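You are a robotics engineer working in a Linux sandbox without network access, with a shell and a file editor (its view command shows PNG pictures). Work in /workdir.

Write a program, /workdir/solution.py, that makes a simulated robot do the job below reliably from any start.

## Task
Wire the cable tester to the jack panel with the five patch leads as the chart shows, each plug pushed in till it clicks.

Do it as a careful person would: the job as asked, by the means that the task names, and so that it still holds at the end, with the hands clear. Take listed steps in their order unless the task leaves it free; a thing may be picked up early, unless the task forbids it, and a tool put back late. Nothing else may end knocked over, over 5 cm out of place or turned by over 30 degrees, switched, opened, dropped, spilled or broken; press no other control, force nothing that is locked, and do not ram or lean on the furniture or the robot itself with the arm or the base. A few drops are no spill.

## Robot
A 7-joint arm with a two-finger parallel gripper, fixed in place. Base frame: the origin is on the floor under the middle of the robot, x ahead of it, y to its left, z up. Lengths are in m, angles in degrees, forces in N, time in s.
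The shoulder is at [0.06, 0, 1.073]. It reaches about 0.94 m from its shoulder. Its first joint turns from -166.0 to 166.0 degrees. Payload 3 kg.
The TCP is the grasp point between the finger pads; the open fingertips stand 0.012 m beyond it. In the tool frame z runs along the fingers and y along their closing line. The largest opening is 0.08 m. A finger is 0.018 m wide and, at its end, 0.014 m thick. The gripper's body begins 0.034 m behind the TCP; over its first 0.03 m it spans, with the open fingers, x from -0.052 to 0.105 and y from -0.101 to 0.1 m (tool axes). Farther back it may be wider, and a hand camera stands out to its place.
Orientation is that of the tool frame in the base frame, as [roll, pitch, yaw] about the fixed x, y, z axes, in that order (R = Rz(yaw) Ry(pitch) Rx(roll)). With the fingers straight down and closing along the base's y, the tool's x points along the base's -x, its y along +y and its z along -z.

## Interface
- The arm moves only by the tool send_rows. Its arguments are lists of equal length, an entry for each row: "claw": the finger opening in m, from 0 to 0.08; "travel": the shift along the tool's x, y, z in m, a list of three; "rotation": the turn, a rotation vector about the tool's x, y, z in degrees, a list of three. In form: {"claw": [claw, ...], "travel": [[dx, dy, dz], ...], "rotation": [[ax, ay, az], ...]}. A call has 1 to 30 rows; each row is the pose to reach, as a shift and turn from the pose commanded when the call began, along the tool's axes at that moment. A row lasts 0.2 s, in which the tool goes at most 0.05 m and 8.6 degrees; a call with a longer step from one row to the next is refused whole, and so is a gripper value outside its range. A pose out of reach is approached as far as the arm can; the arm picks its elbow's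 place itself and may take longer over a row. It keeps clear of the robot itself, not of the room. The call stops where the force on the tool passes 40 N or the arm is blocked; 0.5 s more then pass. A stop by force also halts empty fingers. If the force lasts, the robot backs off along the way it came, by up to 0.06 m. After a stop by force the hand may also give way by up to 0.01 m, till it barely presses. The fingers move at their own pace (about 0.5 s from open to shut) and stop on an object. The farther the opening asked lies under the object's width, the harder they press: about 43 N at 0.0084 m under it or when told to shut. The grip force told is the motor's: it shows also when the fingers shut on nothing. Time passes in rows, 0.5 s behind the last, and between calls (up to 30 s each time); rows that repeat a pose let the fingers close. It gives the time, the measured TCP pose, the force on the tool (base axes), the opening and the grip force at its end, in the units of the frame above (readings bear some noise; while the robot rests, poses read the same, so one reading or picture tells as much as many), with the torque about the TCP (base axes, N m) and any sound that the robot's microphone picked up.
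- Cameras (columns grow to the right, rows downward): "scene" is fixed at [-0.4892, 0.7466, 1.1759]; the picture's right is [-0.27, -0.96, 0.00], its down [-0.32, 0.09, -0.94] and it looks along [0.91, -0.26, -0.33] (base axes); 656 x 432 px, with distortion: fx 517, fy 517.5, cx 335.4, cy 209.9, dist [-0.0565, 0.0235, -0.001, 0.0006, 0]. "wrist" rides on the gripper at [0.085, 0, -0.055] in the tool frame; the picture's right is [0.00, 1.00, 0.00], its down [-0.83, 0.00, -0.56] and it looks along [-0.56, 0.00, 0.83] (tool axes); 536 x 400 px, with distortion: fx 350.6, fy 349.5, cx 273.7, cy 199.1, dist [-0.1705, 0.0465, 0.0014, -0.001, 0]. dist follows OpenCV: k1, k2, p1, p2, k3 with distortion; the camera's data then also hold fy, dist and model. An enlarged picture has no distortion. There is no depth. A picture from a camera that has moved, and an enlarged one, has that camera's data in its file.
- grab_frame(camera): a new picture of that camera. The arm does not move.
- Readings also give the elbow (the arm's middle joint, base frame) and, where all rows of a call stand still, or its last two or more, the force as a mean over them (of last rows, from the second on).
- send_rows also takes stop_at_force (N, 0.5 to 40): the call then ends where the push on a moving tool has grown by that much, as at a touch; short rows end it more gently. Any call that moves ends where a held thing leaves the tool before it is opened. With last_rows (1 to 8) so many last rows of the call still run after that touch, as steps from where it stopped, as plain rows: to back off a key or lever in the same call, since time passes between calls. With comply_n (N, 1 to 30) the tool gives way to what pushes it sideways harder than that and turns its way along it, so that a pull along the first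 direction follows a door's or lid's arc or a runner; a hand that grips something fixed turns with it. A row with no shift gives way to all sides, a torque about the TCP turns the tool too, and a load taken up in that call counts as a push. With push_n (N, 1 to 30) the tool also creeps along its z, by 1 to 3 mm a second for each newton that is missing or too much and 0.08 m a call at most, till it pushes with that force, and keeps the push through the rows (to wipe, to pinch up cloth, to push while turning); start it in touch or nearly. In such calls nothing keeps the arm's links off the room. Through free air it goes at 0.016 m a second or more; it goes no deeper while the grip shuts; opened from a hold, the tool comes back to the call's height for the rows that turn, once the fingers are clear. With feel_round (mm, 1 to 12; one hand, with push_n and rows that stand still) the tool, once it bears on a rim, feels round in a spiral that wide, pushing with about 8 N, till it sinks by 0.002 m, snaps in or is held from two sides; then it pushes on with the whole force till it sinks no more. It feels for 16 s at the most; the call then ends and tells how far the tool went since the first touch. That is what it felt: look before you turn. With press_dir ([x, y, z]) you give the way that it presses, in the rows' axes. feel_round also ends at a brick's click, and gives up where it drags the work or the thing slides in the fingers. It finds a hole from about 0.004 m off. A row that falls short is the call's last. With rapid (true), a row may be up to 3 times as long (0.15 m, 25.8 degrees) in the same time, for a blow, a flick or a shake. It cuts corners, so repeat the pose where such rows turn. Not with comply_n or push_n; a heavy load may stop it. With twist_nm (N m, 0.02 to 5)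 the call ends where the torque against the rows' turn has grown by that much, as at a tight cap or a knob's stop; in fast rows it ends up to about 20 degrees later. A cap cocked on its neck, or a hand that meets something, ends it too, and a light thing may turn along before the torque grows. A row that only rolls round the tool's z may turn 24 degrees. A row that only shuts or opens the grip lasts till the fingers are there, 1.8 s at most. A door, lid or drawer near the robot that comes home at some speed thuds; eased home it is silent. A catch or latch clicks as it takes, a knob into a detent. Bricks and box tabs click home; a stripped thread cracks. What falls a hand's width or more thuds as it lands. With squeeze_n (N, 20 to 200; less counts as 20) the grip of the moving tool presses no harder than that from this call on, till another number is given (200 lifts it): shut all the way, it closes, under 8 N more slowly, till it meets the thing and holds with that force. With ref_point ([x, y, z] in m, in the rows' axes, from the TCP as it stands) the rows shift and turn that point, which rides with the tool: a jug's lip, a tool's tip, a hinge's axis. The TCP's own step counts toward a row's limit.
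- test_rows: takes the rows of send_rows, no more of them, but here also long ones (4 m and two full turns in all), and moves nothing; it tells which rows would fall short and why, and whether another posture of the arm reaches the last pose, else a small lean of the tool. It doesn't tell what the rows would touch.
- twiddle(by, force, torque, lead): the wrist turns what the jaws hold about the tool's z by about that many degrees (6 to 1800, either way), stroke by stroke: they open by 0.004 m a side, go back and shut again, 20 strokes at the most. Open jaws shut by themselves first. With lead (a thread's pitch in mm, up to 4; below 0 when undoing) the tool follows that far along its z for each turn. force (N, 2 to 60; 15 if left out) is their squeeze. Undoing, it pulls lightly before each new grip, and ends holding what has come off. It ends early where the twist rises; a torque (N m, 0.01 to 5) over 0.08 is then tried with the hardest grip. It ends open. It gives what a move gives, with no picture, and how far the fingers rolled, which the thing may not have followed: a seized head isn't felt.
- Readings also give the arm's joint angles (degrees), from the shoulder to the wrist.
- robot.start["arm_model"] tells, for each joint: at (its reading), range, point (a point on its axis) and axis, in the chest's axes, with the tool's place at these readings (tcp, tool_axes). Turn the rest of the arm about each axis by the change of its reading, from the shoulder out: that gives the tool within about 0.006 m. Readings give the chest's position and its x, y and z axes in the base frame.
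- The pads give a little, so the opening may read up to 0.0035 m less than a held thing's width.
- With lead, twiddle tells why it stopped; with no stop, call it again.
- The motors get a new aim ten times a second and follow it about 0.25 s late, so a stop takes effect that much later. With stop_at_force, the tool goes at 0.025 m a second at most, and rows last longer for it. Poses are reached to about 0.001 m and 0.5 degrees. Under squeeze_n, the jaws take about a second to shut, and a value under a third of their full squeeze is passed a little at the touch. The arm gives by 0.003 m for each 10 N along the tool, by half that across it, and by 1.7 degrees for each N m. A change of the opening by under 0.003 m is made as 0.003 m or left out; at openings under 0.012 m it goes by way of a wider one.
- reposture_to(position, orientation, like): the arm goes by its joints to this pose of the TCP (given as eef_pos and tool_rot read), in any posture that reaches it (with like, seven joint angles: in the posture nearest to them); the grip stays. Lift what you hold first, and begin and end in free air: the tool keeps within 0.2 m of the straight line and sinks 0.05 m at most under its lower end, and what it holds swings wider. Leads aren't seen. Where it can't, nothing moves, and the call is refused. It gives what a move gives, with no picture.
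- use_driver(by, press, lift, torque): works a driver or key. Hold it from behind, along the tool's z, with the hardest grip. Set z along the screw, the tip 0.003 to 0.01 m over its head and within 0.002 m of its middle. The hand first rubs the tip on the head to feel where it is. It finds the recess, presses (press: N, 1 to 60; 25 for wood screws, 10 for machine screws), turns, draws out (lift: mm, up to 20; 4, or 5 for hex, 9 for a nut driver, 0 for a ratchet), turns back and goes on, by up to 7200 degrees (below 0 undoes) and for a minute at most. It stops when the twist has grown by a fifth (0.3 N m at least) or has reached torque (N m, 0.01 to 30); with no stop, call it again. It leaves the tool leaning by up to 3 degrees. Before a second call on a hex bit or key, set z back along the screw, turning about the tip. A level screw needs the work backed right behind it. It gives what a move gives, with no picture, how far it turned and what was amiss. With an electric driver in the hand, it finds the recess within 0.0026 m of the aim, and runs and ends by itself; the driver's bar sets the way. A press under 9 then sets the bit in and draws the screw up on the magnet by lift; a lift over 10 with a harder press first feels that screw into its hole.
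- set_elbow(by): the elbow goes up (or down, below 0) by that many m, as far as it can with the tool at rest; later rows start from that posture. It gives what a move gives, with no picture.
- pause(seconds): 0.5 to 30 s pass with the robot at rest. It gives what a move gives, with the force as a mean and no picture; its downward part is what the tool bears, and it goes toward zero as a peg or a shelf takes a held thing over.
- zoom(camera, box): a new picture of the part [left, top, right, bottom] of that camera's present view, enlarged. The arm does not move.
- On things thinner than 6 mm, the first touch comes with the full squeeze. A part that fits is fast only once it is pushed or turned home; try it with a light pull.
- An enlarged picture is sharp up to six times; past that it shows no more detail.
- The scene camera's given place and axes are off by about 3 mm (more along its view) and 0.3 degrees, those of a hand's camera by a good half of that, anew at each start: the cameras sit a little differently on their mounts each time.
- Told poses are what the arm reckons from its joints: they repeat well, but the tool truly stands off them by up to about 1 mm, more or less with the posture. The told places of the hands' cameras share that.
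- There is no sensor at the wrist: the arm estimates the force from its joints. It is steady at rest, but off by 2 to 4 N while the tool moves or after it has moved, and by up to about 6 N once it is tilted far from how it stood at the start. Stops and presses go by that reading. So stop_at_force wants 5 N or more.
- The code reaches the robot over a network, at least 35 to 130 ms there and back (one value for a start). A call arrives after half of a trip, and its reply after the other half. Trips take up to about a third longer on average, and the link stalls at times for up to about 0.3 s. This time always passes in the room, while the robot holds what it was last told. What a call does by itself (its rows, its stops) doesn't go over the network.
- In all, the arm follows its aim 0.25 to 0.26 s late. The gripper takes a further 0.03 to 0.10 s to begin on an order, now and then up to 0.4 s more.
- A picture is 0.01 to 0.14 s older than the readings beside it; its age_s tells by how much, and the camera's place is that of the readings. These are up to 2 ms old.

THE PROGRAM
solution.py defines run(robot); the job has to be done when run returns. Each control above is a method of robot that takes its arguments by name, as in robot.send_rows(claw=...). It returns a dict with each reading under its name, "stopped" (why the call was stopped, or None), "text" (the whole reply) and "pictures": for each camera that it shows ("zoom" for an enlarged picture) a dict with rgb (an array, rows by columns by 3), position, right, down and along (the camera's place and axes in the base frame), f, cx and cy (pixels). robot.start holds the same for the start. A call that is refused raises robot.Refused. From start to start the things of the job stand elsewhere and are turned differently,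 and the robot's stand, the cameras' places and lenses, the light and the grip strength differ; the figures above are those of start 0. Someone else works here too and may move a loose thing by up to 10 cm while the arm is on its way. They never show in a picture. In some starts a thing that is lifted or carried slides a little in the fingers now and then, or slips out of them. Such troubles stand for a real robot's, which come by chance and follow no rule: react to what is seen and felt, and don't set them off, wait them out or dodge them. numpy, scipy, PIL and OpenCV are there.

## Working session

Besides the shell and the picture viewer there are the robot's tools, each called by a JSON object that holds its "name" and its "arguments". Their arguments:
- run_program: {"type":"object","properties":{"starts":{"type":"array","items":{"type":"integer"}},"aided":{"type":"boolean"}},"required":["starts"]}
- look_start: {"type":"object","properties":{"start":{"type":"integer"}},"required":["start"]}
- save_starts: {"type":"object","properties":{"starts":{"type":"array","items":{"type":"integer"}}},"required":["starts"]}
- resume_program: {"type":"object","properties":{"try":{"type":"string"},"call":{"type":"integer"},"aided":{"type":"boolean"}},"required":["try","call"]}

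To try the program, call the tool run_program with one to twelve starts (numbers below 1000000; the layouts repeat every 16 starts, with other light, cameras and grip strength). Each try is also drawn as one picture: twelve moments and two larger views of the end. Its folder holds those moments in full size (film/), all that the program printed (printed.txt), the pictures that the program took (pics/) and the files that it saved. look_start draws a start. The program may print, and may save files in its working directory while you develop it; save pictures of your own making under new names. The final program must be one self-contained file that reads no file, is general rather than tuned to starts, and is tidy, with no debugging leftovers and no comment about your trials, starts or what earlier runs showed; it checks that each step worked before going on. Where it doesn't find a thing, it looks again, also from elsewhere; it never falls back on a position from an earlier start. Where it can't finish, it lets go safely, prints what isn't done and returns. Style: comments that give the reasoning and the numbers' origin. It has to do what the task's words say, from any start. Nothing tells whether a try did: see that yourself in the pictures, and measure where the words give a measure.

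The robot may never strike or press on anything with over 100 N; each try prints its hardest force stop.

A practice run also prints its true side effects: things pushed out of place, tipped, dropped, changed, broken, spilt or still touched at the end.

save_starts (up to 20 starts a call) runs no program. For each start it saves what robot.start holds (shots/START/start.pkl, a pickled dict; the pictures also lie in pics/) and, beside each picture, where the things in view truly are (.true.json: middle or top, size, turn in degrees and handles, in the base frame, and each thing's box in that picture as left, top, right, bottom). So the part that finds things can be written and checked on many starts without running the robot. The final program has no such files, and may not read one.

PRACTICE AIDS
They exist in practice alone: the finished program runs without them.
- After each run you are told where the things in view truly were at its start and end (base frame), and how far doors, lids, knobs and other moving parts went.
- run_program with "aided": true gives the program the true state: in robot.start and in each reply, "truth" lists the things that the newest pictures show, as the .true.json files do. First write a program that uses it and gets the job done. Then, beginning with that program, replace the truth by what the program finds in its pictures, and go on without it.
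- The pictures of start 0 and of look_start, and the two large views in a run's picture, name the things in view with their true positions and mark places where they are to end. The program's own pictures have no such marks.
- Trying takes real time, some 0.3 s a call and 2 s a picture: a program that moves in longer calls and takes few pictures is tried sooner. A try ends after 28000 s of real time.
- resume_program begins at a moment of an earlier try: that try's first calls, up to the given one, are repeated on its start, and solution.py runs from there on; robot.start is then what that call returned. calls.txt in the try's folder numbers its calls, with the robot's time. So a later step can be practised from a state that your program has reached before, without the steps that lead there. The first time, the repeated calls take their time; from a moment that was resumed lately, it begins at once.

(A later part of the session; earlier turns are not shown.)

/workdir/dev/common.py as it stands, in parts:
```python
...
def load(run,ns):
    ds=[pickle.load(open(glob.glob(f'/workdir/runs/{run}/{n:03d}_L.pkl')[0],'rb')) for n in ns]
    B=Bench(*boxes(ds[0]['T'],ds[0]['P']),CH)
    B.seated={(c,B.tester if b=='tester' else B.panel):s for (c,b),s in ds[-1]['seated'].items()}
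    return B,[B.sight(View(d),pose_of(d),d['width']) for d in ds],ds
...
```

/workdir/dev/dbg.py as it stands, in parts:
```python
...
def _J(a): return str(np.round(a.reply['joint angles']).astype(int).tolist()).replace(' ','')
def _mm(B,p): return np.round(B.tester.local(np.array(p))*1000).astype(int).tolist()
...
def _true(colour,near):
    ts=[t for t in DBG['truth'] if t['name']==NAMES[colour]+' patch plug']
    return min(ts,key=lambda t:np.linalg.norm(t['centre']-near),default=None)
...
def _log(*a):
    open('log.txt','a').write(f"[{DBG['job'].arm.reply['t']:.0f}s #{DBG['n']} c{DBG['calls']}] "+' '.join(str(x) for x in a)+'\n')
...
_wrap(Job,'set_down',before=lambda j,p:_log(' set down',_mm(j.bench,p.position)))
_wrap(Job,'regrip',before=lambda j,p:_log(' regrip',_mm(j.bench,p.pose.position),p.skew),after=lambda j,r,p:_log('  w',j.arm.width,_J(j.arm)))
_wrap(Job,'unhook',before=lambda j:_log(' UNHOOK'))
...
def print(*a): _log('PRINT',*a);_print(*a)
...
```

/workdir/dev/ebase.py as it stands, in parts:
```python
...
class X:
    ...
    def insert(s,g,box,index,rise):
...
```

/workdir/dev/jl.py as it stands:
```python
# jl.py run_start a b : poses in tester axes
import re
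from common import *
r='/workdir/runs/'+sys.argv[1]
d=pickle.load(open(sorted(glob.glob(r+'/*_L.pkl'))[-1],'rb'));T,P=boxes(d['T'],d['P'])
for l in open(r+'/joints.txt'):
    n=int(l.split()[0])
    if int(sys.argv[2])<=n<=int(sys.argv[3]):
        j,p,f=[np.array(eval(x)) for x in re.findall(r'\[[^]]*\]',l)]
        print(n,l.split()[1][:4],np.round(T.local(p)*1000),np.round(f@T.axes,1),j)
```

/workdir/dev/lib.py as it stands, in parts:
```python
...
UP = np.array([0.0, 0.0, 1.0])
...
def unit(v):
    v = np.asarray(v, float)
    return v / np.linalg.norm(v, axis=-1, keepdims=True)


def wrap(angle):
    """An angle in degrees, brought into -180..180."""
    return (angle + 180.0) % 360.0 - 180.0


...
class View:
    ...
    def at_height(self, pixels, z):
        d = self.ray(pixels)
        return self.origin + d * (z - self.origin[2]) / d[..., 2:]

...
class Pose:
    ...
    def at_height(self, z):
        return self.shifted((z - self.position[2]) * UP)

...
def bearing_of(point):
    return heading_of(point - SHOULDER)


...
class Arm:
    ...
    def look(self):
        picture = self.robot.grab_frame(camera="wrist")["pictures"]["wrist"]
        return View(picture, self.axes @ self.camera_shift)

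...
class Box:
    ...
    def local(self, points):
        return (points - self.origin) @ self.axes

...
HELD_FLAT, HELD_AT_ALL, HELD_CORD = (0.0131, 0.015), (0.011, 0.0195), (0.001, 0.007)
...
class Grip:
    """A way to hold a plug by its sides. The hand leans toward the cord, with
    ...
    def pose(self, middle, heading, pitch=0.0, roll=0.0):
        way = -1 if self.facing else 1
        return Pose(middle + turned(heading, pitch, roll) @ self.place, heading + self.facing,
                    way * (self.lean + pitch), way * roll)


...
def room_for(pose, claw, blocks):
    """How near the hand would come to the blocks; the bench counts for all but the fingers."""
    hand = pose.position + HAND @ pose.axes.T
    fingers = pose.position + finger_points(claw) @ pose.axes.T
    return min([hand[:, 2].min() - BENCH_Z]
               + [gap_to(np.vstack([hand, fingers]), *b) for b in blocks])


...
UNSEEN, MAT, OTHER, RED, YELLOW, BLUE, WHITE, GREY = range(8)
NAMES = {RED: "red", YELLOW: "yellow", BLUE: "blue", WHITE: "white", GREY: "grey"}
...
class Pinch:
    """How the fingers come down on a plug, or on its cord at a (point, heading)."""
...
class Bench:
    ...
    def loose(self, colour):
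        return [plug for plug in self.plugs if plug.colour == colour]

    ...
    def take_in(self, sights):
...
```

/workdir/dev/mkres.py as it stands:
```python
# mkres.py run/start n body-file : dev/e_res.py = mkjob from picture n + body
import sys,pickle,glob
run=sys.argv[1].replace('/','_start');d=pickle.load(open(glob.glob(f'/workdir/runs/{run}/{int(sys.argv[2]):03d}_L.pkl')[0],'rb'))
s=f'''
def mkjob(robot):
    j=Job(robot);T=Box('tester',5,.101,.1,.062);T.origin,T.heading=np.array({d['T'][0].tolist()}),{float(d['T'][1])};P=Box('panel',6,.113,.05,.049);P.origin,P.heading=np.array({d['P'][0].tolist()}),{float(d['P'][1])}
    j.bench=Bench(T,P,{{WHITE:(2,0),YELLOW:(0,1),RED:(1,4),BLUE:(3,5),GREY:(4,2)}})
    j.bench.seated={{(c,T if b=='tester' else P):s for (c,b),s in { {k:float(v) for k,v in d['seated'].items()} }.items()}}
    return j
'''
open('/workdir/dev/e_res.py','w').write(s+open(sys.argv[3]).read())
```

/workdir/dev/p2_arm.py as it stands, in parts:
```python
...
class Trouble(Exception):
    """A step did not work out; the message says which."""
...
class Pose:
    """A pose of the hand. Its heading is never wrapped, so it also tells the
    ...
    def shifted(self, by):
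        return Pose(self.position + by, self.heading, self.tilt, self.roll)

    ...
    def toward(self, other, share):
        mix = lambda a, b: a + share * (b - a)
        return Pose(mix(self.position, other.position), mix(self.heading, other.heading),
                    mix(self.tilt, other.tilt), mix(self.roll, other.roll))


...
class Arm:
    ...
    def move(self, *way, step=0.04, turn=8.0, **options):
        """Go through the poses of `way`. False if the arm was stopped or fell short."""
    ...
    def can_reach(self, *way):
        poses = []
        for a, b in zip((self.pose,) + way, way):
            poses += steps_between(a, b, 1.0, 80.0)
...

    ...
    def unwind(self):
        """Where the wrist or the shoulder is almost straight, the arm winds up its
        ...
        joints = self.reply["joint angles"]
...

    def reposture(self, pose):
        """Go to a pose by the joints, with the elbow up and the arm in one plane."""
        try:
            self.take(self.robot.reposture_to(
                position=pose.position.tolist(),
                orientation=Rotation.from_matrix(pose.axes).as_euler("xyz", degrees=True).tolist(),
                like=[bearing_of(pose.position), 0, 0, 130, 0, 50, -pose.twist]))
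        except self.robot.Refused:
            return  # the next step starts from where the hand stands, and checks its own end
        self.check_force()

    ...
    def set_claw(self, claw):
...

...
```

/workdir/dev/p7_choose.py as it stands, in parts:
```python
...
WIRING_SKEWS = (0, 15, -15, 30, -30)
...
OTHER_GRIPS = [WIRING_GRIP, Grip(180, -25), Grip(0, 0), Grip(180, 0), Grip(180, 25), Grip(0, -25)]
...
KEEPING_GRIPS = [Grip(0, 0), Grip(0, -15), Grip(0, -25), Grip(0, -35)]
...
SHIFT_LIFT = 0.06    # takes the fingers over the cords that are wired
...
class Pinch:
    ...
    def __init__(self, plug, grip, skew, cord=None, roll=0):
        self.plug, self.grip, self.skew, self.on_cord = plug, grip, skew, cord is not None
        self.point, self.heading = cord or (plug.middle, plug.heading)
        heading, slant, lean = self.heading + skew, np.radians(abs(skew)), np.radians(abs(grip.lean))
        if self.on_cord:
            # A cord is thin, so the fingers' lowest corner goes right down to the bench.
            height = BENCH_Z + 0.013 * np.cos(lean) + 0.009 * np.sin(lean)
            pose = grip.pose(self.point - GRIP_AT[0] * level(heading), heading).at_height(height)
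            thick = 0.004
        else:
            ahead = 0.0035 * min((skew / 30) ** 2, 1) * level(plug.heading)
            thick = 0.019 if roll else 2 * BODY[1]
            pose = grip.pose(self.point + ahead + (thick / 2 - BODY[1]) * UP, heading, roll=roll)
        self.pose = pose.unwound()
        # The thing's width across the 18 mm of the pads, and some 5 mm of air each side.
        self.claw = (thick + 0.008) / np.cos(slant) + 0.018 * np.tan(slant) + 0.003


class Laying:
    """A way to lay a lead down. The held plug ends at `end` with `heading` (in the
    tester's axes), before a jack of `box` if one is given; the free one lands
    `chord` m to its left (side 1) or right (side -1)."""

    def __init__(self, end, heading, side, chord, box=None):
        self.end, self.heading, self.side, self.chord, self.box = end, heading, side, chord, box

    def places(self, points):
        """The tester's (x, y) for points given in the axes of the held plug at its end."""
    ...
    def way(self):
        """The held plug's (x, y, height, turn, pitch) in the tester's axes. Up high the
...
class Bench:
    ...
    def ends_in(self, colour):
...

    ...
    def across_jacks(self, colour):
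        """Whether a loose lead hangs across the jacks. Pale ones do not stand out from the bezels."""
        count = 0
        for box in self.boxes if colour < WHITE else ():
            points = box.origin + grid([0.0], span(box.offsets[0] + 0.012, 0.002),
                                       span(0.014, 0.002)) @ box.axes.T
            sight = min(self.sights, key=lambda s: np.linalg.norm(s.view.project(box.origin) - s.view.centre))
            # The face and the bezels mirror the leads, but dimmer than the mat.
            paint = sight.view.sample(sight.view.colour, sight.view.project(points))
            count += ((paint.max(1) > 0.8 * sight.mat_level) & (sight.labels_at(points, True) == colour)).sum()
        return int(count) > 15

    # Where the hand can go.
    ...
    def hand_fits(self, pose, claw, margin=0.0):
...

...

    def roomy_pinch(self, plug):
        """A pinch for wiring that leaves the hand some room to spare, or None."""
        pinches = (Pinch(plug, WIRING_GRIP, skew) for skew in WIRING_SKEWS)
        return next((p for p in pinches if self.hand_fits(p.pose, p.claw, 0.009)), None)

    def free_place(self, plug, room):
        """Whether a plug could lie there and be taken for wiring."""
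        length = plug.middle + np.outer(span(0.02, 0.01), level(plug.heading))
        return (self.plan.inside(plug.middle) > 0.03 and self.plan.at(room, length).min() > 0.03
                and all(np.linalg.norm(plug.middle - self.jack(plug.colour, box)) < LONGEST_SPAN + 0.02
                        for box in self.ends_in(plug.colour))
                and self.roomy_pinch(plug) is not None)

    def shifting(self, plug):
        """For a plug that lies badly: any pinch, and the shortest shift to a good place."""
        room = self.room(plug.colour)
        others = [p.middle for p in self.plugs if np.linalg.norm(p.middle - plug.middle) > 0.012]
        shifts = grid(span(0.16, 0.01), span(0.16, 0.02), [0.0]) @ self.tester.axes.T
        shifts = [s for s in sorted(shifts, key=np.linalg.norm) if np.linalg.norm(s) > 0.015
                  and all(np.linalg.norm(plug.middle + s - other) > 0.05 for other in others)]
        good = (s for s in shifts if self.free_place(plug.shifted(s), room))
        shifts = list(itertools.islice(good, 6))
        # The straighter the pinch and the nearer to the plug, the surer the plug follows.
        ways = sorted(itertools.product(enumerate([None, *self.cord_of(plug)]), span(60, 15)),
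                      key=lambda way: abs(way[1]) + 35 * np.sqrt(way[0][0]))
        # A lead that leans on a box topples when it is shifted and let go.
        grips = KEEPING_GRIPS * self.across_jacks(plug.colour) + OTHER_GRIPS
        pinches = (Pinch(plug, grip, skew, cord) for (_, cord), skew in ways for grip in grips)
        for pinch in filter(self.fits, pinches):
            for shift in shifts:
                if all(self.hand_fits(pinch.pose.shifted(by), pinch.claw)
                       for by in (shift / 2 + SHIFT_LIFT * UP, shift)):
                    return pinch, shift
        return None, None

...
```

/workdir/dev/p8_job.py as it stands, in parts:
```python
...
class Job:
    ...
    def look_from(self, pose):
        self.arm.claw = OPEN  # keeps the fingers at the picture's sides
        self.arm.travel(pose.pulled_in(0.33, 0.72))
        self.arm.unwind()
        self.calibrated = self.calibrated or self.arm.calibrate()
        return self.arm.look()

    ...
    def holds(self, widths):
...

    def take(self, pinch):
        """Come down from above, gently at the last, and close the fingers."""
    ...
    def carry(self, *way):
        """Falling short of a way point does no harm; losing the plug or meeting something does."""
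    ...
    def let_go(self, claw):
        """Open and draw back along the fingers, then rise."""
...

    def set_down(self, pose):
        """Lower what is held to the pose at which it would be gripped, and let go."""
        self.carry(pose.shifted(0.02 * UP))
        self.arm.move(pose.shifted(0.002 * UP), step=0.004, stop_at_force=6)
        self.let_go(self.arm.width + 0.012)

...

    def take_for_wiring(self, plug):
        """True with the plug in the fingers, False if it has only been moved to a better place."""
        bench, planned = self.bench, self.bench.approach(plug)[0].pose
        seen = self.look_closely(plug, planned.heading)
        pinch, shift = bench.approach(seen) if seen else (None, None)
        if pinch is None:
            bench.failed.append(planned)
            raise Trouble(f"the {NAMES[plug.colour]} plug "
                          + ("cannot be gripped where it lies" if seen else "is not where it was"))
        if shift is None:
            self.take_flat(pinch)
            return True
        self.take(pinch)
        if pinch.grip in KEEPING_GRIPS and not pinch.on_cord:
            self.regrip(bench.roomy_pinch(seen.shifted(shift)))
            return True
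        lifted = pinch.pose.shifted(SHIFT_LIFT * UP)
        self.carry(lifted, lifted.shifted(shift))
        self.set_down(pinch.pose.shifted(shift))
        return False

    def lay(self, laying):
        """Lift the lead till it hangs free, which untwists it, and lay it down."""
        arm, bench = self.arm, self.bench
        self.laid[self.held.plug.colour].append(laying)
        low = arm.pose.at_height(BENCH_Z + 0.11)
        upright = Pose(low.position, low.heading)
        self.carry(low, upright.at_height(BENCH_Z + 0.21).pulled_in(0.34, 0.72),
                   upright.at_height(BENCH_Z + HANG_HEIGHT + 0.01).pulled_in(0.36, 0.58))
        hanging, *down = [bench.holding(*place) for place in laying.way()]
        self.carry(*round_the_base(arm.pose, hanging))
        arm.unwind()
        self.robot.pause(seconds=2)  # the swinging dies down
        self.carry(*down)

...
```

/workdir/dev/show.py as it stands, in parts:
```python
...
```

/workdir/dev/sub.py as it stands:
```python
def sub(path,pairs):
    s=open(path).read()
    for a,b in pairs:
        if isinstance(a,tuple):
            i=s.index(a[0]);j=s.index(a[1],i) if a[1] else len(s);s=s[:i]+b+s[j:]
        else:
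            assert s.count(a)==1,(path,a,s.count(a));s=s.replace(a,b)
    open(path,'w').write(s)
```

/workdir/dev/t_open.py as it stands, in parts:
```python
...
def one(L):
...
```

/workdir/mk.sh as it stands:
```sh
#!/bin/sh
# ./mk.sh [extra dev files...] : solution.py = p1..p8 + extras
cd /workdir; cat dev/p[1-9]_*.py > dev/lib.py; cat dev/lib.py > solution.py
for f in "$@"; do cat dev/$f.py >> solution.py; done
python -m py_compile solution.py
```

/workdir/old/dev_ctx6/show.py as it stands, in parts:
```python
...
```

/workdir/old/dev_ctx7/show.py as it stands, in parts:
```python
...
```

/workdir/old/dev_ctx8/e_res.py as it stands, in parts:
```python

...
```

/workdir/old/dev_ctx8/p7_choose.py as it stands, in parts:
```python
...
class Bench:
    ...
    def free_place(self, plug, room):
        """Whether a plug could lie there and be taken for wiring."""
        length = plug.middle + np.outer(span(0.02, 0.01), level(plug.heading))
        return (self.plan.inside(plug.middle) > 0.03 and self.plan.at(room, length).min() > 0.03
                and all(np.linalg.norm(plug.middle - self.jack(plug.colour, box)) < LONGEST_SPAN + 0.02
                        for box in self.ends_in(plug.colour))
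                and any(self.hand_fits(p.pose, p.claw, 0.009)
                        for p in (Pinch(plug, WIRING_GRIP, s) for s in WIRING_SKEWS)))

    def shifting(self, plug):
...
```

{"name": "run_program", "arguments": {"starts": [28,16], "aided": true}}

```text
start 28: the program ran to its end; ended at 180 s after 90 calls; force stops 0; side effects: none; picture: runs/033_start28/film.png
truly, at the start (base frame, m): red patch lead middle [0.264, 0.462, 0.743]; red patch plug middle [0.171, 0.367, 0.746], turned 124.0 degrees; red patch plug middle [0.14, 0.413, 0.746], turned 123.0 degrees; yellow patch lead middle [0.37, 0.394, 0.811]; yellow patch plug middle [0.341, 0.312, 0.747], turned 133.0 degrees; yellow patch plug middle [0.303, 0.353, 0.748], turned 133.0 degrees; white patch lead middle [0.396, 0.23, 0.743]; white patch plug middle [0.512, 0.156, 0.746], turned -154.0 degrees; white patch plug middle [0.462, 0.131, 0.746], turned -154.0 degrees; blue patch lead middle [0.724, 0.062, 0.743]; blue patch plug middle [0.657, -0.051, 0.746], turned 141.0 degrees; blue patch plug middle [0.614, -0.016, 0.746], turned 141.0 degrees; grey patch lead middle [0.848, -0.069, 0.743]; grey patch plug middle [0.748, -0.158, 0.746], turned 120.0 degrees; grey patch plug middle [0.721, -0.109, 0.746], turned 120.0 degrees
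truly, at the end (base frame, m): red patch lead middle [0.264, 0.462, 0.743]; red patch plug middle [0.171, 0.367, 0.746], turned 124.0 degrees; red patch plug middle [0.14, 0.413, 0.746], turned 123.0 degrees; yellow patch lead middle [0.371, 0.395, 0.81]; yellow patch plug middle [0.341, 0.312, 0.747], turned 132.0 degrees; yellow patch plug middle [0.303, 0.353, 0.748], turned 134.0 degrees; white patch lead middle [0.395, 0.17, 0.761]; white patch plug middle [0.407, 0.325, 0.786], turned -45.0 degrees; white patch plug middle [0.516, 0.216, 0.785], turned -46.0 degrees; blue patch lead middle [0.724, 0.062, 0.743]; blue patch plug middle [0.657, -0.051, 0.746], turned 141.0 degrees; blue patch plug middle [0.614, -0.016, 0.746], turned 141.0 degrees; grey patch lead middle [0.848, -0.069, 0.743]; grey patch plug middle [0.748, -0.158, 0.746], turned 120.0 degrees; grey patch plug middle [0.721, -0.109, 0.746], turned 120.0 degrees; wiring chart middle [0.729, 0.515, 0.873], turned -48.0 degrees
Trying again, as the yellow plug is out of reach.
Not done: the yellow lead is not in the tester.
Not done: the yellow lead is not in the panel.

start 16: the program ran to its end; ended at 232 s after 99 calls; force stops 1, the hardest at 45 N; side effects: none; picture: runs/033_start16/film.png
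truly, at the start (base frame, m): red patch lead middle [0.281, 0.787, 0.743]; red patch plug middle [0.161, 0.729, 0.746], turned 104.0 degrees; red patch plug middle [0.148, 0.784, 0.746], turned 104.0 degrees; yellow patch lead middle [0.3, 0.542, 0.796]; yellow patch plug middle [0.229, 0.469, 0.747], turned 127.0 degrees; yellow patch plug middle [0.195, 0.514, 0.747], turned 127.0 degrees; white patch lead middle [0.272, 0.456, 0.743]; white patch plug middle [0.353, 0.428, 0.746], turned -118.0 degrees; white patch plug middle [0.327, 0.378, 0.746], turned -118.0 degrees; blue patch lead middle [0.58, 0.277, 0.744]; blue patch plug middle [0.523, 0.228, 0.746], turned 172.0 degrees; blue patch plug middle [0.468, 0.235, 0.746], turned 172.0 degrees; grey patch lead middle [0.681, 0.231, 0.743]; grey patch plug middle [0.635, 0.121, 0.746], turned 165.0 degrees; grey patch plug middle [0.581, 0.136, 0.746], turned 165.0 degrees
truly, at the end (base frame, m): red patch lead middle [0.281, 0.787, 0.743]; red patch plug middle [0.161, 0.729, 0.746], turned 104.0 degrees; red patch plug middle [0.148, 0.784, 0.746], turned 104.0 degrees; yellow patch lead middle [0.302, 0.42, 0.758]; yellow patch plug middle [0.285, 0.588, 0.785], turned -45.0 degrees; yellow patch plug middle [0.47, 0.403, 0.785], turned -45.0 degrees; white patch lead middle [0.272, 0.46, 0.743]; white patch plug middle [0.353, 0.428, 0.746], turned -118.0 degrees; white patch plug middle [0.328, 0.378, 0.746], turned -120.0 degrees; blue patch lead middle [0.58, 0.277, 0.744]; blue patch plug middle [0.523, 0.228, 0.746], turned 172.0 degrees; blue patch plug middle [0.468, 0.235, 0.746], turned 172.0 degrees; grey patch lead middle [0.681, 0.231, 0.743]; grey patch plug middle [0.635, 0.121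, 0.746], turned 165.0 degrees; grey patch plug middle [0.581, 0.136, 0.746], turned 165.0 degrees; wiring chart middle [0.651, 0.68, 0.873], turned -62.0 degrees
Trying again, as the hand has caught on something.
All five leads are wired as the chart shows.
```

```bash
cd /workdir && for s in 28 16; do echo == $s; cut -c1-200 runs/033_start$s/log.txt; done
```

```text
== 28
[27s #9 c23] survey 3 seated  | r[-149,196]h169 r[-138,251]h167 y[-68,38]h178 y[-65,94]h176 b[-108,-386]h-174 b[-102,-442]h-172 w[-110,-173]h-107 w[-58,-191]h-109 g[-97,-528]h165 g[-112,-581]h165
[44s #10 c27]  close yellow sc 0.92 moved [0. 0.] err [ 1.5 -0.5 -1.5] -2 size [0.014, 0.013, 0.051] tilt 95 [0.739, 0.756]
[44s #10 c27]  take yellow 0 -35 skew 0  twist 166
[50s #10 c31] PRINT Trying again, as the yellow plug is out of reach.
[68s #13 c41] survey 3 seated  | r[-149,197]h167 r[-138,251]h167 y[-64,93]h-178 y[-67,37]h178 b[-107,-386]h-174 b[-102,-441]h-174 w[-110,-173]h-107 w[-58,-191]h-109 g[-97,-528]h165 g[-112,-582]h165
[84s #14 c44]  close white sc 0.92 moved [-1.3  0.7] err [-2.6 -0.6  0.5] 0 size [0.014, 0.013, 0.051] tilt 90 [0.74, 0.753]
[84s #14 c44]  take white 0 25 skew 30  twist -53
[95s #14 c51]   w 0.0137 F 39.3 dz 0.1 [-104,-38,132,155,-17,-12,89]
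[95s #14 c51]  lay panel 1.0 0.28
[116s #15 c61]   in hand [ 2.8 -0.5  0.1] tilt 90 yaw 0 w 0.0137
[116s #15 c62] STOPPED send_rows ['push_n', 'feel_round', 'press_dir'] stopped in row 3: it sank and bears again, or is held from two sides; the commanded pose is now the measured one [-1.1, -0.9, 1.7
[121s #15 c62]   push 30 4 True [22.  -0.1  1.7] [5,28,28,132,100,-6,-118] 
[133s #18 c71] survey 3 seated wP  | r[-149,197]h169 r[-138,252]h167 y[-67,37]h178 y[-66,94]h176 b[-108,-386]h-174 b[-102,-442]h-172 w[-131,81]h47 g[-97,-528]h165 g[-112,-582]h165
[146s #19 c74]  close white sc 0.85 moved [-0.7  0. ] err [-1.6  0.1  0.5] 0 size [0.014, 0.013, 0.051] tilt 90 [0.74, 0.753]
[146s #19 c74]  take white 0 25 skew 0  twist 39
[158s #19 c83]   w 0.0137 F 39.7 dz -0.3 [94,23,-34,154,122,29,-149]
[164s #20 c87]   in hand [ 1.9 -0.  -0.1] tilt 90 yaw 0 w 0.0137
[176s #20 c88]   push 30 4 True [23.5 -0.5  2.8] [89,28,-34,138,117,10,-99] 
[180s #20 c90] PRINT Not done: the yellow lead is not in the tester.
[180s #20 c90] PRINT Not done: the yellow lead is not in the panel.
[180s #20 c90] end; real 184 cpu 35 repostures 10 {'stopped in row #: it sank and bears again, or is held from two sides; the commanded pose i': 2}
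== 16
[23s #9 c21] survey 3 seated  | r[1,260]h146 r[30,308]h148 y[-128,84]h171 y[-136,28]h173 b[-100,-349]h-143 b[-134,-304]h-144 w[-79,-87]h-71 w[-132,-104]h-71 g[-124,-456]h-150 g[-96,-504]h-150
[39s #10 c26]  close yellow sc 0.93 moved [-1.2  0.9] err [ 0.5  1.2 -0.5] 2 size [0.014, 0.013, 0.051] tilt 92 [0.74, 0.754]
[39s #10 c26]  take yellow 0 25 skew -30  twist 114
[49s #10 c32]   w 0.0137 F 41.3 dz 0.3 [63,36,7,118,26,42,-142]
[49s #10 c32]  lay panel 1.0 0.28
[74s #11 c42]   in hand [-3.5 -0.1 -0.5] tilt 91 yaw 0 w 0.0135
[74s #11 c43] STOPPED send_rows ['push_n', 'feel_round', 'press_dir'] stopped in row 3: it sank and bears again, or is held from two sides; the commanded pose is now the measured one [-0.5, -1.0, 0.4]
[80s #11 c43]   push 30 4 True [28.6 -0.   1.7] [44,31,-6,132,-36,-8,31] 
[92s #14 c52] survey 3 seated yP  | r[1,260]h148 r[30,307]h148 y[-84,89]h83 b[-100,-349]h-141 b[-134,-304]h-144 w[-79,-87]h-71 w[-132,-104]h-71 g[-124,-455]h-150 g[-96,-504]h-150
[105s #15 c55]  close yellow sc 0.87 moved [-1.6  0.3] err [ 0.7  1.3 -2.5] 0 size [0.014, 0.013, 0.051] tilt 88 [0.74, 0.759]
[105s #15 c55]  take yellow 0 -25 skew 30  twist 83
[115s #15 c62]   w 0.0137 F 40.9 dz 0.4 [82,38,-5,114,-36,39,-48]
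[115s #15 c62]  regrip [-109, 85, -27] -30
[115s #15 c63] STOPPED send_rows [] stopped in row 9: the force on the tool passed its limit at 45 N (the readings are from after the stop); the commanded pose is now [0.6, 0.6, -0.8] [0.2031, 0.5503,
[117s #15 c63] PRINT Trying again, as the hand has caught on something.
[119s #15 c64]  set down [-120, 73, -27]
[125s #15 c68]  UNHOOK
[195s #18 c83] survey 3 seated yP  | r[0,260]h148 r[30,308]h146 y[-120,79]h88 b[-100,-350]h-141 b[-134,-305]h-144 w[-132,-105]h-73 w[-79,-87]h-71 g[-124,-456]h-150 g[-97,-504]h-150
[208s #19 c86]  close yellow sc 0.87 moved [-0.5 -0.5] err [ 0.3  0.2 -1.5] 0 size [0.014, 0.013, 0.051] tilt 90 [0.74, 0.756]
[208s #19 c86]  take yellow 0 25 skew 0  twist 59
[218s #19 c93]   w 0.0138 F 41.0 dz 0.2 [42,36,30,131,42,9,-108]
[224s #20 c96]   in hand [-1.9  1.1  0.2] tilt 89 yaw 0 w 0.0137
[230s #20 c97]   push 30 4 True [26.   0.1  1.2] [102,41,-26,121,35,3,4] 
[232s #20 c99] PRINT All five leads are wired as the chart shows.
[232s #20 c99] end; real 226 cpu 31 repostures 5 {'stopped in row #: it sank and bears again, or is held from two sides; the commanded pose i': 2, 'stopped in row #: the force on the tool passed its l
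```

```bash
cd /workdir && cat > dev/ik.py <<'E'
from common import *
st=pickle.load(open('/workdir/shots/12/start.pkl','rb'));M=st['arm_model']
if __name__=='__main__': print(M)
E
cd dev; python ik.py | cut -c1-1500; python jl.py 033_start28 24 33; python jl.py 033_start16 62 64
```

```text
{'at': [5.88, -26.84, 1.38, 136.99, 0.66, 69.83, 6.88], 'range': [[-164.0, 164.0], [-99.0, 99.0], [-164.0, 164.0], [6.0, 174.0], [-164.0, 164.0], [-33.0, 179.0], [-209.0, 119.0]], 'point': [[0.06, 0.0, 0.0], [0.06, 0.0, 0.0], [-0.0819, -0.0146, 0.282], [-0.0089, -0.0051, 0.3192], [0.3771, 0.0425, 0.2643], [0.3771, 0.0425, 0.2643], [0.4645, 0.053, 0.1573]], 'axis': [[0.0, 0.0, 1.0], [-0.1025, 0.9947, 0.0], [-0.4491, -0.0463, 0.8923], [-0.1238, 0.9922, -0.0109], [0.932, 0.1125, -0.3446], [-0.1199, 0.9928, -0.0001], [0.0003, -0.0001, -1.0]], 'slides': [False, False, False, False, False, False, False], 'tcp': [0.4645, 0.053, 0.0573], 'tool_axes': [[-1.0, -0.0001, -0.0003], [-0.0001, 1.0, -0.0001], [0.0003, -0.0001, -1.0]]}
24 send [-44.  92. 148.] [0.3 0.8 0.3] [  86   -7  -32  151  -12   27 -157]
25 repo [-44.  93. 148.] [-0.1  1.2  0.4] [  80   -6  -26  152  -11   27 -158]
26 send [-44.  92.  94.] [-0.1  0.4  1. ] [  80    3  -25  152   -3   17 -163]
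28 send [-44.  92. 147.] [ 0.   0.7 -0.3] [  79   -6  -25  152   -9   27 -159]
29 send [-59.  94. 147.] [0.8 0.6 1.1] [  54   -5   -8  151 -114    3  -62]
30 repo [-59.  94. 148.] [ 0.2 -0.1 -0.3] [ -16  -17   69  167  -26  -17 -137]
32 send [-59.  94. 148.] [ 0.3  0.1 -0.1] [ -16  -17   69  167  -26  -17 -137]
33 send [-76.  95. 171.] [ 1.8 -0.8 -0.7] [   9  -20   42  169  -34  -11 -132]
62 send [-82.  84. -26.] [-1.8 -0.8 -0.4] [ 82  38  -5 114 -36  39 -48]
63 send [-96. 104.  -4.] [ 0.8 -0.  -0.8] [ 79  36   0 112 -22  46 -39]
64 send [-120.   74.   73.] [-0.2  0.2 -0.1] [ 79  24   0 119 -25  55 -37]
```

```bash
cd /workdir && cat > dev/ik.py <<'E'
from common import *
st=pickle.load(open('/workdir/shots/12/start.pkl','rb'));M={k:np.array(v) for k,v in st['arm_model'].items()}
def fk(q):
    p,R=M['tcp'].copy(),M['tool_axes'].T.copy()
    for k in range(6,-1,-1):
        r=Rotation.from_rotvec(unit(M['axis'][k])*np.radians(q[k]-M['at'][k])).as_matrix()
        p=M['point'][k]+r@(p-M['point'][k]);R=r@R
    return p+(0,0,1.073),R
def ik(pose,like=None):
    like=np.array(like if like is not None else [bearing_of(pose.position),0,0,130,0,50,-pose.twist],float)
    def f(q):
        p,R=fk(q);return np.r_[1000*(p-pose.position),100*Rotation.from_matrix(R.T@pose.axes).as_rotvec(),0.01*(q[2]-like[2])]
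    return np.round(least_squares(f,like).x)
if __name__=='__main__':
    B,S,ds=load('033_start28',[7,8,9]);B.take_in(S)
    plug=max(B.loose(YELLOW),key=lambda p:B.tester.local(p.middle)[1]);print(B.tester.local(plug.middle))
    for lean in (-20,-25,-28,-30,-35):
      for fw in (0,.004,.007):
        g=Grip(0,lean);g.place=g.place+(fw,0,0)
        out=[]
        for sk in (-15,0,15,30):
            p=Pinch(plug,g,sk);out.append(round(1000*room_for(p.pose,p.claw,B.box_blocks)))
        p=Pinch(plug,g,0)
        print(lean,fw,out,ik(p.pose),ik(p.pose.at_height(.93)))
E
cd dev; python ik.py
```

```text
[-0.065  0.094 -0.037]
-20 0 [0, 0, 0, 5] [  62.   29.   -0.  154.   18.  -23. -177.] [  53.   -9.   -0.  160.  -24.   10. -145.]
-20 0.004 [0, 0, 0, 3] [  62.   29.   -0.  155.   18.  -23. -177.] [  53.   -9.    0.  161.  -24.   10. -145.]
-20 0.007 [0, 0, 0, 2] [  62.   29.   -0.  155.   18.  -24. -176.] [  53.  -10.    0.  162.  -24.   10. -145.]
-25 0 [0, 0, 0, 2] [  62.   32.   -0.  155.   17.  -31. -175.] [  48.   -8.    0.  160.  -47.    4. -126.]
-25 0.004 [0, 0, 0, 0] [  63.   32.   -0.  156.   17.  -32. -175.] [  48.   -9.    0.  161.  -48.    4. -126.]
-25 0.007 [0, 0, 0, 0] [  63.   32.   -0.  156.   17.  -32. -175.] [  48.   -9.    0.  161.  -48.    4. -126.]
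-28 0 [0, 0, 0, 0] [  63.   34.    0.  155.   17.  -36. -174.] [  46.   -7.    0.  158.  -68.    2. -108.]
-28 0.004 [0, 0, 0, 1] [  63.   33.   -0.  156.   17.  -37. -174.] [  46.   -8.   -0.  159.  -68.    2. -108.]
-28 0.007 [1, 3, 2, 3] [  63.   33.   -0.  156.   17.  -37. -174.] [  46.   -8.   -0.  159.  -69.    2. -107.]
-30 0 [1, 1, 1, 1] [  63.   35.    0.  155.   17.  -40. -174.] [ 45.  -6.   0. 156. -82.   2. -95.]
-30 0.004 [2, 4, 2, 4] [  63.   35.   -0.  156.   17.  -40. -174.] [ 45.  -7.   0. 157. -83.   2. -94.]
-30 0.007 [4, 7, 5, 6] [  63.   35.    0.  156.   17.  -41. -173.] [ 45.  -7.   0. 157. -83.   2. -94.]
-35 0 [8, 10, 8, 9] [  64.   38.   -0.  155.   17.  -48. -173.] [  73.   -1.   -0.  161.   59.  -21. -210.]
-35 0.004 [10, 13, 11, 12] [  64.   38.   -0.  156.   17.  -48. -173.] [  74.   -1.    0.  162.   59.  -21. -210.]
-35 0.007 [13, 16, 14, 15] [  64.   38.   -0.  156.   17.  -49. -172.] [  74.   -2.   -0.  162.   59.  -21. -209.]
```

```bash
cd /workdir && cat > /tmp/ed5.py <<'E'
import sys;sys.path.insert(0,'dev')
from sub import sub
sub('dev/p2_arm.py',[
(('    def reposture(self, pose):','        except self.robot.Refused'),'''    def get_ready(self, *way):
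        """Find a posture from which the arm can follow the way. A hand that leans
        far toward the robot gets down only with the elbow swung out."""
        self.unwind()
        for swing in (1, -1):
            if self.can_reach(*way):
                return True
            self.reposture(self.pose, swing)
        return self.can_reach(*way)

    def reposture(self, pose, swing=0):
        """Go to a pose by the joints: the arm in one plane with the elbow up, or the
        elbow swung to one side (1 or -1) and the wrist wound round."""
        plane = np.array([bearing_of(pose.position), 0, 0, 130, 0, 50, -pose.twist])
        try:
            self.take(self.robot.reposture_to(
                position=pose.position.tolist(),
                orientation=Rotation.from_matrix(pose.axes).as_euler("xyz", degrees=True).tolist(),
                like=(plane + swing * np.array([-40, 0, 40, 0, -120, 0, 100])).tolist()))
'''),
])
sub('dev/p7_choose.py',[
('''        self.claw = (thick + 0.008) / np.cos(slant) + 0.018 * np.tan(slant) + 0.003
''','''        self.claw = (thick + 0.008) / np.cos(slant) + 0.018 * np.tan(slant) + 0.003
        self.keeps = grip in KEEPING_GRIPS and not self.on_cord

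    def shift_way(self, shift):
        """Up, across and down; with a keeping grip the hand then leans over for wiring."""
        pose, end = self.pose, self.pose.shifted(shift)
        if not self.keeps:
            return [pose.shifted(SHIFT_LIFT * UP), end.shifted(SHIFT_LIFT * UP), end]
        # Leaning 15 degrees less on the way, the wrist keeps away from the robot.
        down, leant = (Pose(end.position, end.heading, tilt) for tilt in (pose.tilt + 15, WIRING_GRIP.lean))
        return [pose.shifted(0.02 * UP), down.shifted(0.02 * UP), down, leant]
'''),
('''        grips = KEEPING_GRIPS * self.across_jacks(plug.colour) + OTHER_GRIPS
''','''        grips = KEEPING_GRIPS + OTHER_GRIPS if self.across_jacks(plug.colour) else OTHER_GRIPS
'''),
('''                if all(self.hand_fits(pinch.pose.shifted(by), pinch.claw)
                       for by in (shift / 2 + SHIFT_LIFT * UP, shift)):
''','''                up, over, *rest = pinch.shift_way(shift)
                if all(self.hand_fits(pose, pinch.claw) for pose in (up.toward(over, 0.5), *rest)):
'''),
('''        return int(count) > 15
''','''        return count > 15
'''),
('''        for box in self.boxes if colour < WHITE else ():
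''','''        for box in self.boxes if colour < WHITE and not self.ends_in(colour) else ():
'''),
(('    def roomy_pinch','    def free_place'),''),
('''                and self.roomy_pinch(plug) is not None)
''','''                and any(self.hand_fits(p.pose, p.claw, 0.009)
                        for p in (Pinch(plug, WIRING_GRIP, s) for s in WIRING_SKEWS)))
'''),
])
sub('dev/p8_job.py',[
('''        arm.unwind()
        if not (arm.can_reach(over[0], over[-1], pose) and arm.move(*over)):
''','''        if not (arm.get_ready(over[0], over[-1], pose) and arm.move(*over)):
'''),
(('    def set_down(self','    def take_for_wiring'),'''    def lower(self, pose):
        """Lower what is held to the pose at which it would be gripped."""
        self.carry(pose.shifted(0.02 * UP))
        self.arm.move(pose.shifted(0.002 * UP), step=0.004, stop_at_force=6)

    def set_down(self, pose):
        self.lower(pose)
        self.let_go(self.arm.width + 0.012)

    def regrip(self, pose):
        """Lean the hand over to the wiring grip with the fingers barely open.
        Caged between them, the plug stays on the bench and cannot roll."""
        arm, plug = self.arm, self.held.plug
        arm.set_claw(arm.width + 0.003)
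        self.held = None
        leant = arm.move(pose, turn=5.0)
        arm.set_claw(0.0)
        if not (leant and self.holds(HELD_AT_ALL)):
            raise Trouble(f"the fingers did not get a new hold on the {NAMES[plug.colour]} plug")
        self.held = Pinch(plug, WIRING_GRIP, 0)

'''),
(('        if pinch.grip in KEEPING_GRIPS','    def lay(self'),'''        up, over, down, *leant = pinch.shift_way(shift)
        self.carry(up, over)
        if pinch.keeps:
            self.lower(down)
            self.regrip(*leant)
        else:
            self.set_down(down)
        return pinch.keeps

'''),
])
sub('dev/dbg.py',[("before=lambda j,p:_log(' regrip',_mm(j.bench,p.pose.position),p.skew)","before=lambda j,p:_log(' regrip',_mm(j.bench,p.position),_mm(j.bench,j.arm.pose.position),_J(j.arm))")])
E
python /tmp/ed5.py; ./mk.sh dbg; cd dev; python t_open.py | head -13 | sed -n '1p;2p;13p'; cd ..; ./mk.sh dbg e31
```

```text
0 (10s) yP+1 c1 SH0,0,0; wP+1 c0; gP+1 c0; bP+1 c0; rP+1 c0
1 (10s) yP+1 c-6 SH0,-35,0; wP+1 c1; gP+1 c0; rT-1 c0; bP+1 c0
12 (11s) yP+1 c3 SH0,-35,0; wP+1 c2; gP+1 c0; rT-1 c0; bT-1 c0
```

{"name": "run_program", "arguments": {"starts": [28], "aided": true}}

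```text
start 28: the program ran to its end; ended at 225 s after 115 calls; force stops 0; side effects: none; picture: runs/034_start28/film.png
truly, at the start (base frame, m): red patch lead middle [0.264, 0.462, 0.743]; red patch plug middle [0.171, 0.367, 0.746], turned 124.0 degrees; red patch plug middle [0.14, 0.413, 0.746], turned 123.0 degrees; yellow patch lead middle [0.37, 0.394, 0.811]; yellow patch plug middle [0.341, 0.312, 0.747], turned 133.0 degrees; yellow patch plug middle [0.303, 0.353, 0.748], turned 133.0 degrees; white patch lead middle [0.396, 0.23, 0.743]; white patch plug middle [0.512, 0.156, 0.746], turned -154.0 degrees; white patch plug middle [0.462, 0.131, 0.746], turned -154.0 degrees; blue patch lead middle [0.724, 0.062, 0.743]; blue patch plug middle [0.657, -0.051, 0.746], turned 141.0 degrees; blue patch plug middle [0.614, -0.016, 0.746], turned 141.0 degrees; grey patch lead middle [0.848, -0.069, 0.743]; grey patch plug middle [0.748, -0.158, 0.746], turned 120.0 degrees; grey patch plug middle [0.721, -0.109, 0.746], turned 120.0 degrees
truly, at the end (base frame, m): red patch lead middle [0.278, 0.465, 0.743]; red patch plug middle [0.176, 0.37, 0.746], turned 125.0 degrees; red patch plug middle [0.162, 0.418, 0.746], turned 130.0 degrees; yellow patch lead middle [0.293, 0.401, 0.777]; yellow patch plug middle [0.337, 0.313, 0.75], turned 151.0 degrees; yellow patch plug middle [0.238, 0.293, 0.75], turned 129.0 degrees; white patch lead middle [0.377, 0.204, 0.761]; white patch plug middle [0.516, 0.216, 0.785], turned -45.0 degrees; white patch plug middle [0.407, 0.325, 0.785], turned -45.0 degrees; blue patch lead middle [0.724, 0.062, 0.743]; blue patch plug middle [0.657, -0.051, 0.746], turned 141.0 degrees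; blue patch plug middle [0.614, -0.016, 0.746], turned 141.0 degrees; grey patch lead middle [0.848, -0.069, 0.743]; grey patch plug middle [0.748, -0.158, 0.746], turned 120.0 degrees; grey patch plug middle [0.721, -0.109, 0.746], turned 120.0 degrees; wiring chart middle [0.729, 0.515, 0.873], turned -48.0 degrees
Trying again, as the fingers did not get a new hold on the yellow plug.
Not done: the yellow lead is not in the tester.
Not done: the yellow lead is not in the panel.
```

```bash
cd /workdir && for s in 28; do echo == $s; cut -c1-200 runs/034_start$s/log.txt; done; cd dev; python jl.py 034_start28 28 46
```

```text
== 28
[28s #9 c23] survey 3 seated  | r[-148,197]h167 r[-138,252]h167 y[-64,93]h-178 y[-68,38]h178 b[-108,-386]h-174 b[-102,-441]h-174 w[-57,-190]h-109 w[-110,-173]h-109 g[-97,-527]h165 g[-111,-582]h165
[46s #10 c27]  close yellow sc 0.92 moved [0. 0.] err [ 0.   1.3 -1.5] 4 size [0.014, 0.013, 0.051] tilt 95 [0.739, 0.756]
[46s #10 c27]  take yellow 0 -35 skew 0  twist 172
[66s #10 c37]   w 0.0137 F 38.9 dz 0.5 [26,27,24,142,-157,24,-27]
[70s #10 c40]  regrip [-137, 93, -26] [-137, 93, -24] [30,22,18,148,-143,11,-38]
[71s #10 c42] STOPPED send_rows [] stopped in row 6: the held thing left the tool; the commanded pose is now the measured one [-1.6, 0.3, 0.8] [0.2523, 0.3005, 0.7585]
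[75s #10 c43] PRINT Trying again, as the fingers did not get a new hold on the yellow plug.
[92s #13 c53] survey 3 seated  | r[-148,196]h167 r[-137,251]h167 y[-68,40]h-163 y[-154,97]h180 b[-107,-385]h-174 b[-102,-442]h-172 w[-110,-173]h-109 w[-58,-191]h-109 g[-97,-527]h165 g[-112,-581]h165
[106s #14 c56]  close white sc 0.91 moved [-1.3  0.7] err [-2.7 -0.6  0.5] 0 size [0.014, 0.013, 0.051] tilt 90 [0.74, 0.753]
[106s #14 c56]  take white 0 25 skew 30  twist -53
[116s #14 c63]   w 0.0137 F 39.0 dz 0.4 [-104,-38,134,155,-10,-12,83]
[116s #14 c63]  lay tester 1.0 0.34
[125s #14 c66] REFUSED reposture_to it found no way there; nothing moved
[136s #15 c71]   in hand [ 4.3 -0.5  0.5] tilt 93 yaw 0 w 0.0137
[136s #15 c72] STOPPED send_rows ['push_n', 'feel_round', 'press_dir'] stopped in row 3: it sank and bears again, or is held from two sides; the commanded pose is now the measured one [-0.5, 0.2, 0.2]
[140s #15 c72]   push 30 4 True [20.6  0.7  1.7] [-122,-25,157,150,-40,-19,34] 
[145s #15 c75]   short [-246.   75.  112.] 32 [-74,-23,102,134,-122,-32,119]
[158s #18 c82] survey 3 seated wT  | r[-149,197]h167 r[-137,251]h167 y[-69,40]h-163 y[-155,97]h180 b[-107,-386]h-174 b[-102,-442]h-172 w[-135,282]h52 g[-96,-528]h165 g[-111,-582]h165
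[175s #19 c86]  close white sc 0.83 moved [ 0.7 -0.1] err [-0.6 -0.1 -1.5] 0 size [0.014, 0.013, 0.051] tilt 81 [0.738, 0.759]
[175s #19 c86]  take white 0 25 skew 15  twist 29
[186s #19 c95]   w 0.0137 F 38.8 dz -0.2 [117,28,-28,141,119,23,-134]
[195s #20 c100]   in hand [ 1.8 -0.   2.9] tilt 81 yaw 1 w 0.0137
[202s #20 c101]   push 30 4 False [17.1  0.5  1.5] [79,34,-47,137,109,26,-107] it sank and bears again, or is held from two sides; 
[205s #21 c106]   in hand [1.  0.5 2.6] tilt 84 yaw 0 w 0.0137
[213s #21 c107]   push 30 7 False [18.7 -0.4 -0.1] [78,34,-46,137,107,26,-106] it sank and bears again, or is held from two sides; 
[217s #22 c112]   in hand [ 0.7 -0.2  3.5] tilt 96 yaw 0 w 0.0137
[222s #22 c113]   push 30 6 True [24.5  0.2  1.9] [77,34,-45,137,117,28,-115] 
[225s #22 c115] PRINT Not done: the yellow lead is not in the tester.
[225s #22 c115] PRINT Not done: the yellow lead is not in the panel.
[225s #22 c115] end; real 245 cpu 32 repostures 12 {'stopped in row #: the held thing left the tool; the commanded pose is now the measured one': 1, 'stopped in row #: it sank and bears again, or is h
28 send [-43.  93. 148.] [-0.1  0.4 -1.3] [  79   -6  -25  152   -8   26 -166]
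29 send [-57.  93. 145.] [2.1 0.5 0.1] [ 119  -17  -75  153 -111   13  -80]
30 repo [-56.  93. 145.] [ 0.6  0.8 -0.5] [ -10  -11   64  167  -12  -18 -157]
32 repo [-57.  94. 145.] [ 0.1  1.3 -0.8] [  21   -3   25  147 -128   -2  -52]
34 send [-56.  93.  -5.] [ 2.  -0.6  1.1] [  26   23   24  142 -156   21  -27]
35 send [-57.  93.  -5.] [ 2.  -1.   0.3] [  26   23   25  143 -156   21  -27]
36 send [-57.  93. -26.] [ 0.1 -0.2  1.3] [  26   27   24  142 -157   24  -27]
37 send [-57.  93. -26.] [ 0.3 -0.3  0.9] [  26   27   24  142 -157   24  -27]
38 send [-136.   93.   -6.] [ 1.5 -0.1 -0.6] [  31   18   17  149 -142    8  -39]
39 send [-137.   93.   -7.] [ 0.6 -0.3  0.7] [  30   19   18  148 -143    8  -39]
40 send [-137.   93.  -24.] [-0.2  1.2  1.9] [  30   22   18  148 -143   11  -38]
41 send [-137.   93.  -25.] [0.5 0.9 1.4] [  30   22   18  148 -144   11  -38]
42 send [-138.   93.  -25.] [-0.9  1.3  0.8] [  13   24   32  154  -51   16 -133]
43 send [-138.   93.  -25.] [-0.6  1.6  0.1] [  13   24   32  154  -51   16 -133]
44 send [-138.   93.  -25.] [-0.7  1.6 -0.3] [  13   24   32  154  -51   16 -133]
45 send [-135.   93.  146.] [-0.3  1.  -0.5] [   5  -27   56  158   31   48 -193]
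46 send [-155.  232.  260.] [-0.7  0.7  0. ] [ 19 -38  54 143  31  70 -26]
```

```bash
cd /workdir && sed -n '38,43p' runs/034_start28/calls.txt; cat > dev/b_cage.py <<'E'
def run(robot):
    j=mkjob(robot);arm,B=j.arm,j.bench
    arm.claw=0.0
    def tell(tag):
        arm.look();t=_true(YELLOW,arm.pose.position)
        _log(tag,'tilt',round(arm.pose.tilt),'w',arm.width,'F',arm.reply['grasp_force'],_mm(B,arm.pose.position),_mm(B,t['centre']),'t',t['tilt'],'yaw',round(wrap(t['yaw']+90-B.tester.heading)),t['foot_top_z'],_J(arm))
    tell('start');p=arm.pose
    arm.set_claw(arm.width+0.003);tell('open')
    for t in (-5,10,25):
        for k in range(2):
            if arm.move(Pose(p.position,p.heading,t),turn=5.0): break
        tell('lean')
    arm.set_claw(0);tell('shut')
E
python dev/mkres.py 034/28 10 dev/b_cage.py; ./mk.sh dbg e_res
```

```text
38 67.5 s send_rows
39 68.3 s send_rows
40 69.8 s send_rows
41 71.4 s send_rows
42 73.5 s send_rows
43 74.8 s send_rows
```

{"name": "resume_program", "arguments": {"try": "034_start28", "call": 40, "aided": true}}

```text
start 28: the program ran to its end; ended at 78 s after 13 calls; force stops 0; side effects: lt yellow lead b is still touched; picture: runs/035_start28/film.png
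truly, at the start (base frame, m): red patch lead middle [0.264, 0.462, 0.743]; red patch plug middle [0.171, 0.367, 0.746], turned 124.0 degrees; red patch plug middle [0.14, 0.413, 0.746], turned 123.0 degrees; yellow patch lead middle [0.37, 0.394, 0.811]; yellow patch plug middle [0.341, 0.312, 0.747], turned 133.0 degrees; yellow patch plug middle [0.303, 0.353, 0.748], turned 133.0 degrees; white patch lead middle [0.396, 0.23, 0.743]; white patch plug middle [0.512, 0.156, 0.746], turned -154.0 degrees; white patch plug middle [0.462, 0.131, 0.746], turned -154.0 degrees; blue patch lead middle [0.724, 0.062, 0.743]; blue patch plug middle [0.657, -0.051, 0.746], turned 141.0 degrees; blue patch plug middle [0.614, -0.016, 0.746], turned 141.0 degrees; grey patch lead middle [0.848, -0.069, 0.743]; grey patch plug middle [0.748, -0.158, 0.746], turned 120.0 degrees; grey patch plug middle [0.721, -0.109, 0.746], turned 120.0 degrees
truly, at the end (base frame, m): red patch lead middle [0.264, 0.462, 0.743]; red patch plug middle [0.171, 0.367, 0.746], turned 124.0 degrees; red patch plug middle [0.14, 0.413, 0.746], turned 123.0 degrees; yellow patch lead middle [0.303, 0.405, 0.775]; yellow patch plug middle [0.341, 0.313, 0.751], turned 156.0 degrees; yellow patch plug middle [0.24, 0.287, 0.748], turned 136.0 degrees; white patch lead middle [0.396, 0.23, 0.743]; white patch plug middle [0.512, 0.156, 0.746], turned -154.0 degrees; white patch plug middle [0.462, 0.131, 0.746], turned -154.0 degrees; blue patch lead middle [0.724, 0.062, 0.743]; blue patch plug middle [0.657, -0.051, 0.746], turned 141.0 degrees; blue patch plug middle [0.614, -0.016, 0.746], turned 141.0 degrees; grey patch lead middle [0.848, -0.069, 0.743]; grey patch plug middle [0.748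, -0.158, 0.746], turned 120.0 degrees; grey patch plug middle [0.721, -0.109, 0.746], turned 120.0 degrees
```

```bash
cd /workdir && cut -c1-200 runs/035_start28/log.txt; python dev/show.py 3 035/28:1 035/28:2 035/28:3 035/28:4 035/28:5 035/28:6
```

```text
[70s #1 c1] start tilt -20 w 0.0137 F 39.1 [-137, 93, -23] [-147, 93, -30] t 110 yaw -176 [0.738, 0.767] [30,22,18,148,-143,11,-38]
[71s #2 c3] open tilt -20 w 0.0182 F 18.3 [-137, 93, -25] [-148, 93, -33] t 94 yaw -176 [0.739, 0.761] [30,22,18,148,-144,11,-38]
[72s #3 c5] lean tilt -5 w 0.0179 F 17.3 [-137, 93, -22] [-150, 93, -27] t 107 yaw -169 [0.739, 0.772] [78,30,-32,140,-120,-17,-55]
[72s #3 c6] STOPPED send_rows [] stopped in row 4: the held thing left the tool; the commanded pose is now the measured one [-2.0, 0.6, -0.2] [0.2533, 0.3005, 0.76]
[75s #4 c8] lean tilt 10 w 0.0171 F 0.3 [-137, 92, -23] [-155, 91, -33] t 95 yaw -176 [0.739, 0.761] [65,38,-12,121,-163,-33,-8]
[76s #4 c9]   short [0. 1. 1.] 0 [65,38,-12,121,-163,-33,-8]
[77s #4 c10]   short [1. 2. 2.] 0 [65,38,-12,121,-163,-32,-8]
[77s #5 c11] lean tilt 10 w 0.0171 F 0.6 [-138, 92, -25] [-155, 91, -33] t 95 yaw -175 [0.739, 0.76] [65,38,-12,121,-163,-32,-8]
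[78s #6 c13] shut tilt 11 w 0.0133 F 39.2 [-138, 93, -25] [-156, 92, -35] t 96 yaw -179 [0.739, 0.757] [65,38,-12,121,-163,-33,-7]
```

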